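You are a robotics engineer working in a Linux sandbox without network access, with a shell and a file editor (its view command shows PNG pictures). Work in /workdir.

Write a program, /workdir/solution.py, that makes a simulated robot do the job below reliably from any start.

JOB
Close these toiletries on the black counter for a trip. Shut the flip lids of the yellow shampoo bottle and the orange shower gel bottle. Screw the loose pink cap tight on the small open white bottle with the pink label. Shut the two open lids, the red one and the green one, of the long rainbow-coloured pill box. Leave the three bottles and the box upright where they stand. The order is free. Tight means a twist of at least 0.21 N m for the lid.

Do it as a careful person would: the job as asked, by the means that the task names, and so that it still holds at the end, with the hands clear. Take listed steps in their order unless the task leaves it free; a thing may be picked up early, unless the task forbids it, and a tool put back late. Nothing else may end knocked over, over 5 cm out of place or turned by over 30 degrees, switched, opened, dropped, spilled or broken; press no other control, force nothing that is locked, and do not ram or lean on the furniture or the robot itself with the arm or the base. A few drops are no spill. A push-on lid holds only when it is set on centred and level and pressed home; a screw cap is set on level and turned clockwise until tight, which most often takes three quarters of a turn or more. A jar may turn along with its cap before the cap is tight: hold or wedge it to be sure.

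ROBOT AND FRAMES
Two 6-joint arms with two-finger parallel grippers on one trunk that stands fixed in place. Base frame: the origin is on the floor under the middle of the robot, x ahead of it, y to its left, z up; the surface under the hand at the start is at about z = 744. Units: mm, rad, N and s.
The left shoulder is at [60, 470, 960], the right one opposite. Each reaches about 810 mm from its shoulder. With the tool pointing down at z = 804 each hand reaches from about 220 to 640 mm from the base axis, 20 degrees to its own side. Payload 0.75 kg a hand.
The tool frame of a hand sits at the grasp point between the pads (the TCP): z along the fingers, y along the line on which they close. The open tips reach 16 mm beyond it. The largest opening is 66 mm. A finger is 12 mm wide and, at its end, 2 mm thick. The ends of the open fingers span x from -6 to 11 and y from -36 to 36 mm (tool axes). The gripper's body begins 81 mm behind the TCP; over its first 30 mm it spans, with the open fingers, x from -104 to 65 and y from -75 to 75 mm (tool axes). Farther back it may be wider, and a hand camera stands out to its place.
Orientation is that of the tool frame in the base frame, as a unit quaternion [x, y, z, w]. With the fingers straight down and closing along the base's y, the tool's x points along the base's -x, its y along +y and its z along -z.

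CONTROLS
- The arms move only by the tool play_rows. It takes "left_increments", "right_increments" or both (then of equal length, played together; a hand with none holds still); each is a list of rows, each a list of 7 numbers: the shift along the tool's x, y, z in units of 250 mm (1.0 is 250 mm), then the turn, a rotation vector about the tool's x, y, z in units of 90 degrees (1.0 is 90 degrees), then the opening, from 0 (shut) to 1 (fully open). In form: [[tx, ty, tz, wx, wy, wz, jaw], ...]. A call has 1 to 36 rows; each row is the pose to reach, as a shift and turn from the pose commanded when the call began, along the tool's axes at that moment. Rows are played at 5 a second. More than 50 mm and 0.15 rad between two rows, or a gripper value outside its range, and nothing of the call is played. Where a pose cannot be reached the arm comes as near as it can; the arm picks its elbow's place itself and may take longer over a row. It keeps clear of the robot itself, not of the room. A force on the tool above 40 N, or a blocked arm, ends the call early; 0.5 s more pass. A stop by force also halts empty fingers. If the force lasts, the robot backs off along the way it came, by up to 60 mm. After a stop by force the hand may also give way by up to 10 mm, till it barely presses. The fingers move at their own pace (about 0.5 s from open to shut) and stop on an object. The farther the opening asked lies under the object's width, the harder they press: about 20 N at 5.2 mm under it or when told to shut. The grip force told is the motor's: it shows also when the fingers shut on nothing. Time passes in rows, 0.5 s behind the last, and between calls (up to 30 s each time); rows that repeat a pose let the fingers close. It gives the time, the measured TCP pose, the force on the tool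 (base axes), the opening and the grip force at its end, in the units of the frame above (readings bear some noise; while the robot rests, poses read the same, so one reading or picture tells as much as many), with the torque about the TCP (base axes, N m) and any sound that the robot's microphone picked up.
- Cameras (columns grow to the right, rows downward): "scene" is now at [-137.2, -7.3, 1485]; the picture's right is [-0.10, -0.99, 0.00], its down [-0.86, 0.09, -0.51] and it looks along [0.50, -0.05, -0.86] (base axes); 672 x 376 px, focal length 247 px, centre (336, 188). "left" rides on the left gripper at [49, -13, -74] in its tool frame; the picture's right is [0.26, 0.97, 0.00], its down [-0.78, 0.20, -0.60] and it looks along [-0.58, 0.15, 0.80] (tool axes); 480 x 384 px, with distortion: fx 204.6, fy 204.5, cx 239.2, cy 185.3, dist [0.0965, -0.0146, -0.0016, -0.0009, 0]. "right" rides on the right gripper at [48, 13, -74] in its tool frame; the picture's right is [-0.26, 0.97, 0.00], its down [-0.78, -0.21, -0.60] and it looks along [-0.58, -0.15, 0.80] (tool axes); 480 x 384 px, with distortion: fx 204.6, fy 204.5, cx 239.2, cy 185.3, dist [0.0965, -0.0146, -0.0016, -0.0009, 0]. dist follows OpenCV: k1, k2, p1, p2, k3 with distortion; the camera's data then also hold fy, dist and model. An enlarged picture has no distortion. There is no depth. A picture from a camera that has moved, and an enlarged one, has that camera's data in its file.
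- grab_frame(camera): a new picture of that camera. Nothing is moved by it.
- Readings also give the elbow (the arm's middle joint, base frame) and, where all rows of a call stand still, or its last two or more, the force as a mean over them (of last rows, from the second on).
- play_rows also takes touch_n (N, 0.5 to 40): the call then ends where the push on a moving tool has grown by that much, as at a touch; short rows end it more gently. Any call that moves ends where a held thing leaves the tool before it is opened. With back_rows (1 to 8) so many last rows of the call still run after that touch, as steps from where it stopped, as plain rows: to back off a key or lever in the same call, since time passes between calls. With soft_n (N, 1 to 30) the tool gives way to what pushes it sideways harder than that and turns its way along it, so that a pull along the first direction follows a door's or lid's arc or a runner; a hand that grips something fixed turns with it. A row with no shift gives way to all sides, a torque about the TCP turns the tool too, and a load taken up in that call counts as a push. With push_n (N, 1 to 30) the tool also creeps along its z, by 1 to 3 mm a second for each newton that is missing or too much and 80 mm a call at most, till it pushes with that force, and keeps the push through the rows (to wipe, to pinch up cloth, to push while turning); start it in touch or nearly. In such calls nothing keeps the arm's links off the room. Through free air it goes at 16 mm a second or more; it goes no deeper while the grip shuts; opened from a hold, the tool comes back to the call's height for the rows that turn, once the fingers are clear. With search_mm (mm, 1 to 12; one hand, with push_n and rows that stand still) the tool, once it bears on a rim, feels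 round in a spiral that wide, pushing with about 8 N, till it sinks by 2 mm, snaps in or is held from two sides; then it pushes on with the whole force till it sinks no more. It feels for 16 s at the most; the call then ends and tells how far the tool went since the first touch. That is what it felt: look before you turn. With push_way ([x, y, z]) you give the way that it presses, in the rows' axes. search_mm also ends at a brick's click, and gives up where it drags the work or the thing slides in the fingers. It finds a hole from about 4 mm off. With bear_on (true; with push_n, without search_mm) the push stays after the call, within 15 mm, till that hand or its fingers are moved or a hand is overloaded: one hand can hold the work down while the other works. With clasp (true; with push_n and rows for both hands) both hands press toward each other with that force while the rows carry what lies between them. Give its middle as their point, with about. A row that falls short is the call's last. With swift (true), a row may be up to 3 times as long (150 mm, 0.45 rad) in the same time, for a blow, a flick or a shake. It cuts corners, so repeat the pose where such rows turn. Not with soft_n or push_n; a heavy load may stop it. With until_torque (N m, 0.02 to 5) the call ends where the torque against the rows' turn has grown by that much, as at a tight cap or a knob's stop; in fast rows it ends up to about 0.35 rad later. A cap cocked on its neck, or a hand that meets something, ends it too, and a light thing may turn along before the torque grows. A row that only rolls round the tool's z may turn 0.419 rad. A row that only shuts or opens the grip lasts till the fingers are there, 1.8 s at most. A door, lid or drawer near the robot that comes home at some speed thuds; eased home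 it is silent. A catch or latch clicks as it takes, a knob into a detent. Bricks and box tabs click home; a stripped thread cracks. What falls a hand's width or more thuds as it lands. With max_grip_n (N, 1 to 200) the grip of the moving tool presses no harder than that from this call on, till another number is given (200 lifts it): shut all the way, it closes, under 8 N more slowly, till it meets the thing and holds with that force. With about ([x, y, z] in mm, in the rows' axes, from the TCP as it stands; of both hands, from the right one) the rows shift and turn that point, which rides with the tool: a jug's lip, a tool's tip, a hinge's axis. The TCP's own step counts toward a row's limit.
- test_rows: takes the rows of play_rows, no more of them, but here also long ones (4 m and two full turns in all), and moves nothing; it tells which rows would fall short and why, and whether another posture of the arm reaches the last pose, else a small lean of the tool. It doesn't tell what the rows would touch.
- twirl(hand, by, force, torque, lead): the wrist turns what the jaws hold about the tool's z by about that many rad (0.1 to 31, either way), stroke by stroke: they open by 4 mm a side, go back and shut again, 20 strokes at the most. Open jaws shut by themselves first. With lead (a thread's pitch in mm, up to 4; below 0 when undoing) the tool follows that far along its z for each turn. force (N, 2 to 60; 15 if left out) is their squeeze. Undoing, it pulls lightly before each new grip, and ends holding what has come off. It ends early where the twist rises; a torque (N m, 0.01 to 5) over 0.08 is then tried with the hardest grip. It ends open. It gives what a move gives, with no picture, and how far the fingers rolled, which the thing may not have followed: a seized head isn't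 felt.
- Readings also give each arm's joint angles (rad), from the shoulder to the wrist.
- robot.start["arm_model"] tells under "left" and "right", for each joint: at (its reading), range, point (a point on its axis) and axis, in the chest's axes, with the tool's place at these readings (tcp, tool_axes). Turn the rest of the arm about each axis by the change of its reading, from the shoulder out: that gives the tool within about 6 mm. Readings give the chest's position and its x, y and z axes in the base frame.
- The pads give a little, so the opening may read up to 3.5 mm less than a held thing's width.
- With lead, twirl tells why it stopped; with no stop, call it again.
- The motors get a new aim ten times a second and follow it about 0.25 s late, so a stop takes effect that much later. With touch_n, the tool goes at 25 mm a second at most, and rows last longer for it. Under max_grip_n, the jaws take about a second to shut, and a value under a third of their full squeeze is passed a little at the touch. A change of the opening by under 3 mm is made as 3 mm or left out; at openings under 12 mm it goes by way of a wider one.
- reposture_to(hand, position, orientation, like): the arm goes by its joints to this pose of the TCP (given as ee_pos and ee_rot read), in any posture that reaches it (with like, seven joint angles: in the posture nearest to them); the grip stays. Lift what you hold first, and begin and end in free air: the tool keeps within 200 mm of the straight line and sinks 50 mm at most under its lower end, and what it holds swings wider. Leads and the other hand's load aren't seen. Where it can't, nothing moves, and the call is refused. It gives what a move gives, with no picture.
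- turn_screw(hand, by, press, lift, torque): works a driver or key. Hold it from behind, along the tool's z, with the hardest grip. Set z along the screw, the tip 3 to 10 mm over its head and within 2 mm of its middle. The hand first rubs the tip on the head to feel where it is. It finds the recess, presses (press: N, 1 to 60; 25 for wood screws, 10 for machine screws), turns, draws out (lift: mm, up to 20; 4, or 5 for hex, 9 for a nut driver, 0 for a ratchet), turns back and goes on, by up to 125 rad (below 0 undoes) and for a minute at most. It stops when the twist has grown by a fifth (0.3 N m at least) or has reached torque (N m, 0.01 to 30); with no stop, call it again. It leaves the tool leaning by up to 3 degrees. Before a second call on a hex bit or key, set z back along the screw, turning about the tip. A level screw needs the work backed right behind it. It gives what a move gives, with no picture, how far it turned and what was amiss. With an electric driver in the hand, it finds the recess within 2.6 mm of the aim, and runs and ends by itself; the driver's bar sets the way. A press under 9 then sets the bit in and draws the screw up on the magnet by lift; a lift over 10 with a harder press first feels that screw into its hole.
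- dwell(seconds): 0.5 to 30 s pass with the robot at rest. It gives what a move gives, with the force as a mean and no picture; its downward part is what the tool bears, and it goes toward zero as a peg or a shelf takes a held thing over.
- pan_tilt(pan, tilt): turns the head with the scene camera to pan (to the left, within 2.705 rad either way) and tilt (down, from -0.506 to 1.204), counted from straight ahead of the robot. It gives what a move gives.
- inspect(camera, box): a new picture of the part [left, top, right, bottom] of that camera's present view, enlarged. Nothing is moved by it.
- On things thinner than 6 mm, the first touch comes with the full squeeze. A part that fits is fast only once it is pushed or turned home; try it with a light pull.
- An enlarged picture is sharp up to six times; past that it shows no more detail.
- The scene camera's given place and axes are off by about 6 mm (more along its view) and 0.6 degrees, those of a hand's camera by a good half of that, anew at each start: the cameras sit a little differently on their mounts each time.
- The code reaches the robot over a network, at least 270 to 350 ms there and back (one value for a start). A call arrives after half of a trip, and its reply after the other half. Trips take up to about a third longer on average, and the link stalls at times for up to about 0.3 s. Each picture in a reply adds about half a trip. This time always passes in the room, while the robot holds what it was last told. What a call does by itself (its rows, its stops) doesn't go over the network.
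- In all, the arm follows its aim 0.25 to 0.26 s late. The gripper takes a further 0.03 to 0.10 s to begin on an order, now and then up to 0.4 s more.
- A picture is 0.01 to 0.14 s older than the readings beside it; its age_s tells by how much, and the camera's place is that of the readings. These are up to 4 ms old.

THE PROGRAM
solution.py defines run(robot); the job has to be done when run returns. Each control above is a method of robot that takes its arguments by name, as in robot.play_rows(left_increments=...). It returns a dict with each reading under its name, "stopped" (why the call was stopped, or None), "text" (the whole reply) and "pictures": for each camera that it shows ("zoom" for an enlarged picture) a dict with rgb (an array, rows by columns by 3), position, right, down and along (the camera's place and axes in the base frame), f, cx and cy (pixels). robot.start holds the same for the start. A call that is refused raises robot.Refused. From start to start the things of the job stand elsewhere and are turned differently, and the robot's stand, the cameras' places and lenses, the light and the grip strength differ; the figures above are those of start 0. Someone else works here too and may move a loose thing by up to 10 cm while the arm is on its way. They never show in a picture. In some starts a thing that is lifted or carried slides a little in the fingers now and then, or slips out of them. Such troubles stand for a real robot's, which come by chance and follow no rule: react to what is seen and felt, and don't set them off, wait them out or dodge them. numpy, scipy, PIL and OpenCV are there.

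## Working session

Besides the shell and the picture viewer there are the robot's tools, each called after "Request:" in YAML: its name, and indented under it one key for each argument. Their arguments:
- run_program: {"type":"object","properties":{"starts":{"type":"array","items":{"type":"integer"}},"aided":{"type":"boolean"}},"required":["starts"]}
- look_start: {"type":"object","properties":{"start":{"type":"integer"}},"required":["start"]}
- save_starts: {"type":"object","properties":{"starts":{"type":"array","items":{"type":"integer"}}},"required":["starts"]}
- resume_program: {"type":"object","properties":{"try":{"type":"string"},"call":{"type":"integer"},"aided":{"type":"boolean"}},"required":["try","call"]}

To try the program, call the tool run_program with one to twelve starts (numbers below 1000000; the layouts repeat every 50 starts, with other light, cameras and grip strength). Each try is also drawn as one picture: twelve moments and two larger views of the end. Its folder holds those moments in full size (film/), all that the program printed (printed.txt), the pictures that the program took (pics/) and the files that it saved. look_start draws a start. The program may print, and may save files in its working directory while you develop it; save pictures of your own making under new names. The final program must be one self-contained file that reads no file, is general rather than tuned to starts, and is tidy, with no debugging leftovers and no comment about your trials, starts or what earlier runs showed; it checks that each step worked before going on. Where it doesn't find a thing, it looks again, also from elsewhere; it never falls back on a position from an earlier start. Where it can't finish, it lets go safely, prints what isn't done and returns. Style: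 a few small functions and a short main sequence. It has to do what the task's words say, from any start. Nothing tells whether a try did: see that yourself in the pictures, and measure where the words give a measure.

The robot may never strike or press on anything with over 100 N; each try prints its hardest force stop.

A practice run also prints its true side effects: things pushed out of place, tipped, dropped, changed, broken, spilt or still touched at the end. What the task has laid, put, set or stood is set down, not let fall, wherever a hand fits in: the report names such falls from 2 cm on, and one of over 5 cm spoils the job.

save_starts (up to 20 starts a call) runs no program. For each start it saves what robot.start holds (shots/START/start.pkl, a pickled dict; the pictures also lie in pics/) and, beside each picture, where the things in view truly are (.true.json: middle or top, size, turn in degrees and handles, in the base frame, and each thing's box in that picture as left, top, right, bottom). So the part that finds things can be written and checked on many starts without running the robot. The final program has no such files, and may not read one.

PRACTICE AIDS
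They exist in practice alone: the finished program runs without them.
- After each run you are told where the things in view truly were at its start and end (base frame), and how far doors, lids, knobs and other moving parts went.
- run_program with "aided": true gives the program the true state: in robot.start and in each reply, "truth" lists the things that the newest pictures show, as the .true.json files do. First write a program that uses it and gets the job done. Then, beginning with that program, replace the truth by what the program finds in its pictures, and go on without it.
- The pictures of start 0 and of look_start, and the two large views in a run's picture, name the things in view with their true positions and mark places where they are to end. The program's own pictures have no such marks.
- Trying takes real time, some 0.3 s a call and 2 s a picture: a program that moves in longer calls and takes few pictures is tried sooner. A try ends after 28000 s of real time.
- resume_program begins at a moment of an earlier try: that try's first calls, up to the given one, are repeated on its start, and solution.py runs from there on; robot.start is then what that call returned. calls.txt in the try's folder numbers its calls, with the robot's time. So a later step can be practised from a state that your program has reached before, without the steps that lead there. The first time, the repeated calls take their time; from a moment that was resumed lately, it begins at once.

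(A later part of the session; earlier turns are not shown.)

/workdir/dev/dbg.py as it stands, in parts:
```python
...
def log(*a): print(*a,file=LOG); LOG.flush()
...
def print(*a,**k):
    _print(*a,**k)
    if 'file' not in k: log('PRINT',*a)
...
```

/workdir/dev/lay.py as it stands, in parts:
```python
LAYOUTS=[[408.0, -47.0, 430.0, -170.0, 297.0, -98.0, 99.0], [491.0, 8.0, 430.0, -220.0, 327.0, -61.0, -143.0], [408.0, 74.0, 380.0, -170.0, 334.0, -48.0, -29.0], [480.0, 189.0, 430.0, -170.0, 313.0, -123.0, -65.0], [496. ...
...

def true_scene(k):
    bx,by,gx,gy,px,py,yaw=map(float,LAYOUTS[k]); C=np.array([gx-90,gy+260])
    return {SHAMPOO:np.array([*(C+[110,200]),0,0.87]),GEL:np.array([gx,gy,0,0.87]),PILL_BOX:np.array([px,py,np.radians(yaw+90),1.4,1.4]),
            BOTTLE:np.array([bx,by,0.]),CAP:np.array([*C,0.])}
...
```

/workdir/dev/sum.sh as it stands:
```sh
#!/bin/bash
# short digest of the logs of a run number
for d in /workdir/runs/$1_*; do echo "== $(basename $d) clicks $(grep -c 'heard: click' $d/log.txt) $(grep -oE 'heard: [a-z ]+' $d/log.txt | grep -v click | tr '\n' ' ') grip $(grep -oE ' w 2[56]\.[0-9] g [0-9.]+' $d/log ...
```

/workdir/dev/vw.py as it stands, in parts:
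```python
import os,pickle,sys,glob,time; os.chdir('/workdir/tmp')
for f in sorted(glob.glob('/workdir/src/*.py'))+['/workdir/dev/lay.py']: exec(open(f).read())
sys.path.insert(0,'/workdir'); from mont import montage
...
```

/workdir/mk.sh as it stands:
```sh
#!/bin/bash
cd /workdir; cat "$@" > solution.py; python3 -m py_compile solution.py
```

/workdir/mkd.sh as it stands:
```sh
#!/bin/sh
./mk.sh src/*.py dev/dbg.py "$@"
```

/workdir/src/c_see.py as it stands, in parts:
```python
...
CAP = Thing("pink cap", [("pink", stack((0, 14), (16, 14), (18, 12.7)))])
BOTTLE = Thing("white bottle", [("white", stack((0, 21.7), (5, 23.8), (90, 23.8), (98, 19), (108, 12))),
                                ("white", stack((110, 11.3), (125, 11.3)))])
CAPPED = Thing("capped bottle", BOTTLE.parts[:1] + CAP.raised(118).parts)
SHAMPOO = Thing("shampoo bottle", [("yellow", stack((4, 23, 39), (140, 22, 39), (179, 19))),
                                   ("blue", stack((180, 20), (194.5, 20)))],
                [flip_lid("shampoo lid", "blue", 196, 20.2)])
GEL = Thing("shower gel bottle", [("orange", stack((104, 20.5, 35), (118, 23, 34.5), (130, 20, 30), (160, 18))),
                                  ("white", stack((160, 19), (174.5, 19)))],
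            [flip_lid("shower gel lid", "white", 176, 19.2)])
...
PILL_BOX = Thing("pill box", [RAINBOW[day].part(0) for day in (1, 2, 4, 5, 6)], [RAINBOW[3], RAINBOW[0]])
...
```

```bash
cd /workdir && dev/sum.sh 032 700; grep -l "has moved" runs/*/printed.txt | tr '\n' ' '; grep -h "Starting the step over" runs/0{24,25,26,27,28,29,30,31,32}_*/printed.txt | sort | uniq -c
```

```text
== 032_start77 clicks 2  grip 25.7
 AIM off [2.2 1.6] fit 0.45; off [0.2 0.3] fit 0.49;| SETON True direct rim 123.0| TWIST 0.39 at 1.91|

== 032_start79 clicks 2  grip 31.3
 AIM off [-0.4 -1.9] fit 0.42; off [ 1.6 -2.9] fit 0.44;| SETON True direct rim 123.0| TWIST 0.42 at 2.00|

== 032_start85 clicks 2  grip 22.1
 AIM off [2.8 0.9] fit 0.40; off [ 0.2 -0.6] fit 0.53;| SETON True searched rim 121.0| TWIST 0.37 at 2.00|

runs/031_start37/printed.txt       1 Starting the step over: the left hand does not hold the white bottle.
      1 Starting the step over: the pink cap has slid in the fingers.
      6 Starting the step over: the pink cap is not in sight.
      1 Starting the step over: the white bottle has moved.
      7 Starting the step over: the white bottle has slid in the fingers.
      3 Starting the step over: the white bottle is not in sight.
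      4 Starting the step over: there is no way to reach the red pill box lid.
      6 Starting the step over: there is no way to work on the white bottle.
grep: runs/028_*/printed.txt: No such file or directory
```

View /workdir/runs/032_start79/film.png

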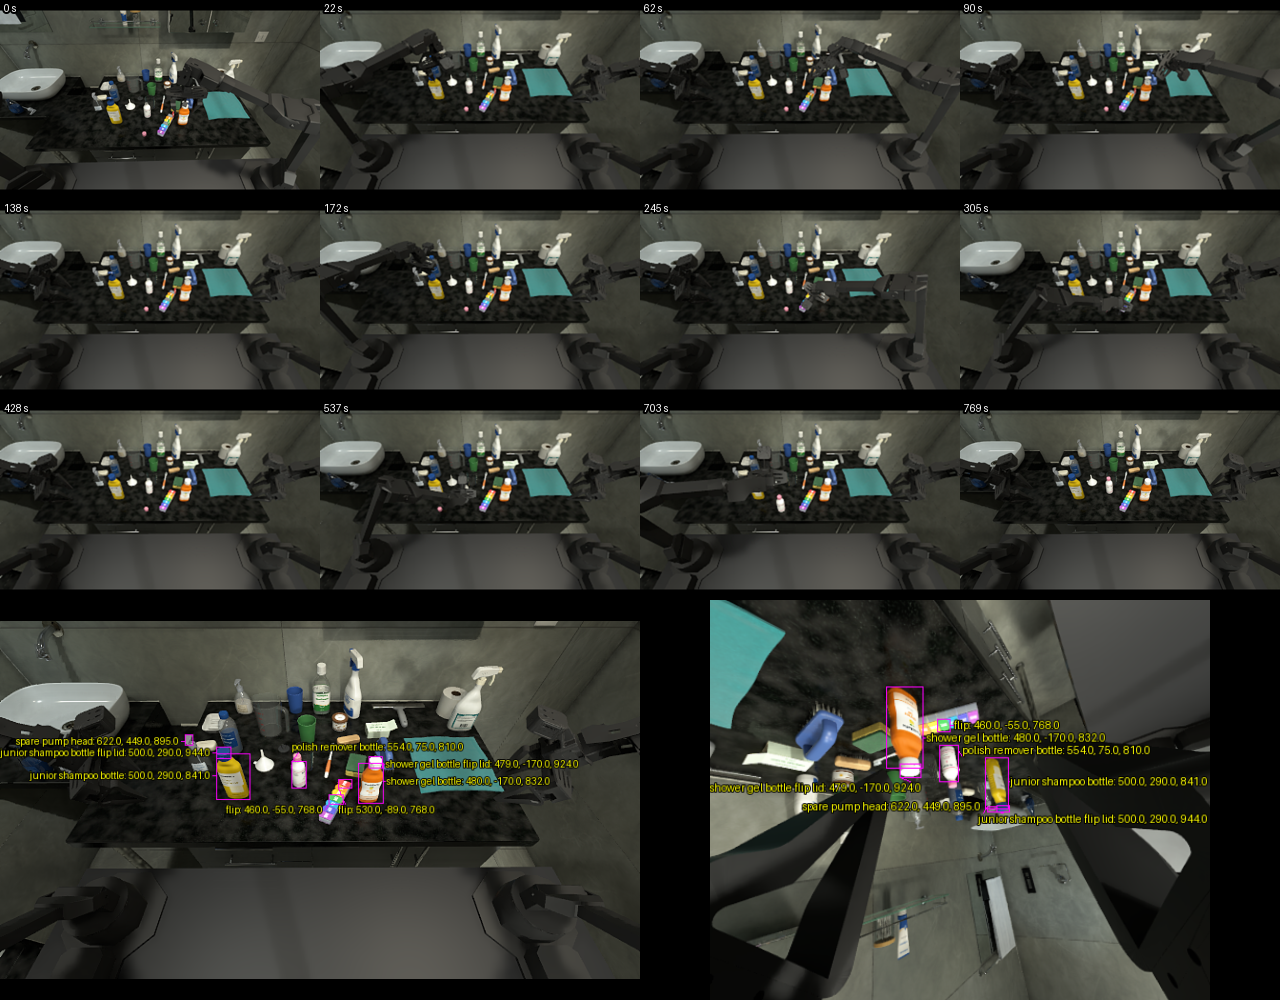

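```bash
cd /workdir && for d in runs/032_start85 runs/032_start77; do awk '/SETON/{f=1} f{print} /TWIST/{if(f) exit}' $d/log.txt | sed -E 's/tilt [0-9.]+ //; s/F \[[^]]*\] //' | cut -c1-190; done
```

```text
   SETON True searched rim 121.0
#397 606.5 play_1 l [392.6 144.8 885.5]  Mz 0.07 w 26.4 g 21.6 q6 2.78   
#398 613.7 play_28 l [392.  143.7 885.2]  Mz 0.02 w 26.4 g 21.8 q6 1.38 {'until_torque': 0.12}  
#399 614.7 play_1 l [392.  143.7 885.2]  Mz 0.07 w 26.4 g 21.9 q6 1.38   
#400 622.0 play_28 l [391.7 143.1 883.7]  Mz 0.04 w 26.4 g 22.0 q6 -0.02 {'until_torque': 0.12}  
#401 623.0 play_1 l [391.7 143.1 883.7]  Mz 0.03 w 26.4 g 22.6 q6 -0.02   
#402 630.6 play_28 l [391.3 143.6 883.2]  Mz 0.09 w 26.4 g 22.4 q6 -1.41 {'until_torque': 0.12}  
#403 631.7 play_1 l [390.6 142.9 883.2]  Mz 0.11 w 26.4 g 21.6 q6 -1.41   
#404 635.4 play_20 l [390.2 143.4 882.6]  Mz -0.07 w 26.4 g 21.9 q6 -1.74 {'until_torque': 0.12}  stopped in row 8 (left hand): the torque grew by the amount asked; the commanded pose is now
#405 636.6 play_2 l [390.2 143.4 882.6]  Mz 0.3 w 26.4 g 21.8 q6 -1.76   
#406 637.8 play_2 l [390.5 143.1 882.6]  Mz 0.27 w 26.4 g 22.1 q6 -1.81   
#407 639.0 play_2 l [390.2 142.8 882.6]  Mz 0.29 w 26.4 g 21.7 q6 -1.86   
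#408 640.3 play_2 l [390.1 142.7 882.6]  Mz 0.34 w 26.4 g 21.9 q6 -1.91   
#409 641.5 play_2 l [389.8 143.  882.6]  Mz 0.41 w 26.2 g 21.8 q6 -1.95   
#410 642.7 play_2 l [389.4 142.9 882.6]  Mz 0.43 w 26.2 g 22.1 q6 -2.00   
   TWIST 0.37 at 2.00
   SETON True direct rim 123.0
#372 567.1 play_1 l [339.  161.3 885.9]  Mz -0.04 w 25.8 g 26.0 q6 2.76   
#373 576.4 play_28 l [340.8 160.6 885.1]  Mz 0.15 w 25.8 g 25.5 q6 1.37 {'until_torque': 0.12}  
#374 577.4 play_1 l [340.8 160.6 885.1]  Mz 0.11 w 25.8 g 26.0 q6 1.37   
#375 583.9 play_28 l [340.5 160.7 884.5]  Mz -0.02 w 25.8 g 26.5 q6 -0.03 {'until_torque': 0.12}  
#376 585.0 play_1 l [340.2 161.  884.1]  Mz 0.0 w 25.8 g 26.1 q6 -0.03   
#377 593.9 play_28 l [340.2 161.2 883.3]  Mz 0.07 w 25.8 g 27.0 q6 -1.43 {'until_torque': 0.12}  
#378 595.0 play_1 l [340.1 161.4 883.3]  Mz 0.12 w 25.8 g 25.8 q6 -1.43   
#379 598.4 play_20 l [340.1 161.4 883.3]  Mz -0.08 w 25.8 g 26.4 q6 -1.76 {'until_torque': 0.12}  stopped in row 8 (left hand): the torque grew by the amount asked; the commanded pose is now
#380 599.6 play_2 l [340.1 161.1 883.3]  Mz 0.37 w 25.8 g 26.5 q6 -1.77   
#381 600.9 play_2 l [340.1 161.1 883.3]  Mz 0.4 w 25.8 g 26.0 q6 -1.82   
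#382 602.2 play_2 l [339.5 160.6 883.3]  Mz 0.41 w 25.8 g 26.1 q6 -1.86   
#383 603.4 play_2 l [339.5 160.6 883.3]  Mz 0.36 w 25.8 g 25.7 q6 -1.91   
   TWIST 0.39 at 1.91
```

```bash
cd /workdir && python3 - <<'E'
import glob,re,numpy as np
src=open('dev/lay.py').read(); exec(src[:src.index('def true_scene')])
for d in sorted(glob.glob('runs/0[23]*_start*')):
    k=int(d.split('start')[1])%50
    try: t=open(d+'/log.txt').read()
    except: continue
    if k>=len(LAYOUTS): continue
    bx,by,gx,gy,px,py,yaw=LAYOUTS[k]; true={'pink cap':(gx-90,gy+260),'white bottle':(bx,by),'pill box':(px,py),'shower gel bottle':(gx,gy),'shampoo bottle':(gx+20,gy+460)}
    off={}
    for n,p in true.items():
        m=re.search(r'sight %s \[\s*([-\d.]+)\s+([-\d.]+)\s*\]'%n,t)
        if m: off[n]=np.array([float(m[1]),float(m[2])])-p
    if not off: continue
    med=np.median(list(off.values()),axis=0)
    bad={n:o.round().tolist() for n,o in off.items() if np.linalg.norm(o-med)>8}
    if bad: print(d,bad)
print('done')
E
```

```text
runs/023_start6 {'shower gel bottle': [3.0, 10.0]}
done
```

```bash
cd /workdir && cat > dev/mover.py <<'E'
_approach=approach
_n={}
def approach(rig,arm,thing,stops):
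    _n[thing]=_n.get(thing,0)+1
    if _n[thing] in ((1,3) if thing in (CAP,BOTTLE) else (1,)):
        a=np.random.default_rng(len(_n)+_n[thing]).uniform(0,7); r={SHAMPOO:95,GEL:20,PILL_BOX:26,CAP:60,BOTTLE:40}[thing]
        s=rig.scene[thing].copy(); s[:2]+=r*np.array([np.cos(a),np.sin(a)]); log('PRINT FOOLED',thing.name,s[:2]-rig.scene[thing][:2]); rig.scene[thing]=s
    return _approach(rig,arm,thing,stops)
E
./mkd.sh dev/mover.py
```

```text
(no output)
```

Request:
run_program:
  starts: [62]

```text
start 62: the program ran to its end; ended at 1052 s after 730 calls; force stops 0; side effects: none; picture: runs/033_start62/film.png
truly, at the start (base frame, mm): junior shampoo bottle flip lid middle [460.0, 290.0, 958.0], turned to 50.0 degrees (shut 0.0, open 150.0); shower gel bottle flip lid middle [440.0, -170.0, 938.0], turned to 50.0 degrees (shut 0.0, open 150.0); polish remover bottle middle [475.0, -17.0, 810.0], turned -137.0 degrees; flip middle [352.0, -11.0, 789.0], turned to 80.0 degrees (shut 0.0, open 125.0); flip middle [346.0, -88.0, 789.0], turned to 80.0 degrees (shut 0.0, open 125.0); shower gel bottle middle [430.0, -170.0, 832.0], turned -90.0 degrees; flip middle [325.0, -113.0, 768.0], turned to -0.0 degrees (shut 0.0, open 125.0); flip middle [329.0, -61.0, 768.0], turned to -0.0 degrees (shut 0.0, open 125.0); flip middle [323.0, -139.0, 768.0], turned to -0.0 degrees (shut 0.0, open 125.0); flip middle [331.0, -35.0, 768.0], turned to -0.0 degrees (shut 0.0, open 125.0); flip middle [321.0, -165.0, 768.0], turned to -0.0 degrees (shut 0.0, open 125.0); pill box middle [328.0, -87.0, 755.0], turned -94.0 degrees; lid middle [340.0, 90.0, 753.0], turned -90.0 degrees; junior shampoo bottle middle [450.0, 290.0, 841.0], turned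 -90.0 degrees; sponge middle [580.0, -140.0, 760.0]
truly, at the end (base frame, mm): junior shampoo bottle flip lid middle [450.0, 290.0, 944.0], turned to -0.0 degrees (shut 0.0, open 150.0); shower gel bottle flip lid middle [429.0, -170.0, 924.0], turned to -0.0 degrees (shut 0.0, open 150.0); polish remover bottle middle [475.0, -19.0, 810.0], turned -143.0 degrees; flip middle [334.0, -8.0, 768.0], turned to -0.0 degrees (shut 0.0, open 125.0); flip middle [328.0, -85.0, 768.0], turned to -0.0 degrees (shut 0.0, open 125.0); junior shampoo bottle middle [450.0, 290.0, 841.0], turned -90.0 degrees; shower gel bottle middle [430.0, -170.0, 832.0], turned -90.0 degrees; flip middle [322.0, -163.0, 768.0], turned to -0.0 degrees (shut 0.0, open 125.0); spare pump head middle [572.0, 449.0, 895.0], slid to -0.0 (shut 0.0, open 11.0); flip middle [324.0, -137.0, 768.0], turned to -0.0 degrees (shut 0.0, open 125.0); flip middle [326.0, -111.0, 768.0], turned to -0.0 degrees (shut 0.0, open 125.0); spare pump middle [580.0, 450.0, 813.0], turned -82.0 degrees
truly, parts that move: junior shampoo bottle flip lid turns from 0 (shut) to 150 (open) degrees: 50 at the start, -0 to 50 on the way, -0 at the end; shower gel bottle flip lid turns from 0 (shut) to 150 (open) degrees: 50 at the start, -0 to 50 on the way, -0 at the end; flip turns from 0 (shut) to 125 (open) degrees: 80 at the start, -0 to 80 on the way, -0 at the end; flip turns from 0 (shut) to 125 (open) degrees: 80 at the start, -0 to 80 on the way, -0 at the end; flip turns from 0 (shut) to 125 (open) degrees: -0 at the start, -0 to -0 on the way, -0 at the end; flip turns from 0 (shut) to 125 (open) degrees: -0 at the start, -0 to -0 on the way, -0 at the end; flip turns from 0 (shut) to 125 (open) degrees: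 -0 at the start, -0 to -0 on the way, -0 at the end; flip turns from 0 (shut) to 125 (open) degrees: -0 at the start, -0 to -0 on the way, -0 at the end
Starting the step over: the shampoo bottle has moved.
Starting the step over: the shower gel bottle has moved.
Starting the step over: the pill box has moved.
Starting the step over: the pink cap has moved.
Starting the step over: the white bottle has moved.
Starting the step over: the white bottle has moved.
Starting the step over: the pink cap has moved.
Everything is shut.
```

```bash
cd /workdir && dev/sum.sh 033 900; rm -rf dev/src_v5; cp -r src dev/src_v5; ./mk.sh src/*.py && wc -l solution.py && md5sum solution.py; echo "--- debug leftovers / file access / trial talk:"; grep -nE "open\(|pickle|imwrite|truth|log\(|FOOLED|_dbg|start [0-9]|trial|earlier run" solution.py; echo "--- prints:"; grep -n "print(" solution.py; awk 'length>120{print "long line "FNR}' solution.py; tail -16 solution.py
```

```text
== 033_start62 clicks 2  grip 31.9
PRINT FOOLED shampoo bottle [-24.5 91.8]|PRINT Starting the step over: the shampoo bottle has moved.|PRINT FOOLED shower gel bottle [16.5 11.3]|PRINT Starting the step over: the shower gel bottle has moved.|PRINT FOOLED pill box [24.7 8.1]|PRINT Starting the step over: the pill box has moved.|PRINT FOOLED [ 47.8 -36.2]|PRINT Starting the step over: the has moved.|PRINT FOOLED [-32.4 -23.4]|PRINT Starting the step over: the has moved.|PRINT FOOLED [-26.3 30.1]|PRINT Starting the step over: the has moved.|PRINT FOOLED [-39.5 45.2]|PRINT Starting the step over: the has moved.| AIM off [-0.3 0.5] fit 0.51; off [-0.1 -0.2] fit 0.57;| SETON True direct rim 121.7| TWIST 0.40 at 1.92|

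1274 solution.py
15d0bfbc5cf206e99800bb761700e4d8  solution.py
--- debug leftovers / file access / trial talk:
144:    level = np.log(sample(grey, pixels) + 12) * seen
--- prints:
1250:                print(f"While letting go, {trouble}.")
1261:            print(f"Starting the step over: {trouble}.")
1274:    print("Not done: " + "; ".join(undone) + "." if undone else "Everything is shut.")
            return True
        except Trouble as trouble:
            print(f"Starting the step over: {trouble}.")
            let_go(rig)
    return False


def run(robot):
    rig = Rig(robot)
    lids = [(f"shut the {lid.name}", shut_lid, thing, lid) for thing in THINGS for lid in thing.lids]
    box, bottle = ((f"leave the {thing.name} where it was", put_back, thing) for thing in (PILL_BOX, BOTTLE))
    steps = [*lids, box, ("screw the pink cap tight", screw_cap), bottle, box]
    ready = achieve(rig, get_ready)
    done = {name: ready and achieve(rig, *step) for name, *step in steps}
    undone = [name for name in done if not done[name]]
    print("Not done: " + "; ".join(undone) + "." if undone else "Everything is shut.")
```

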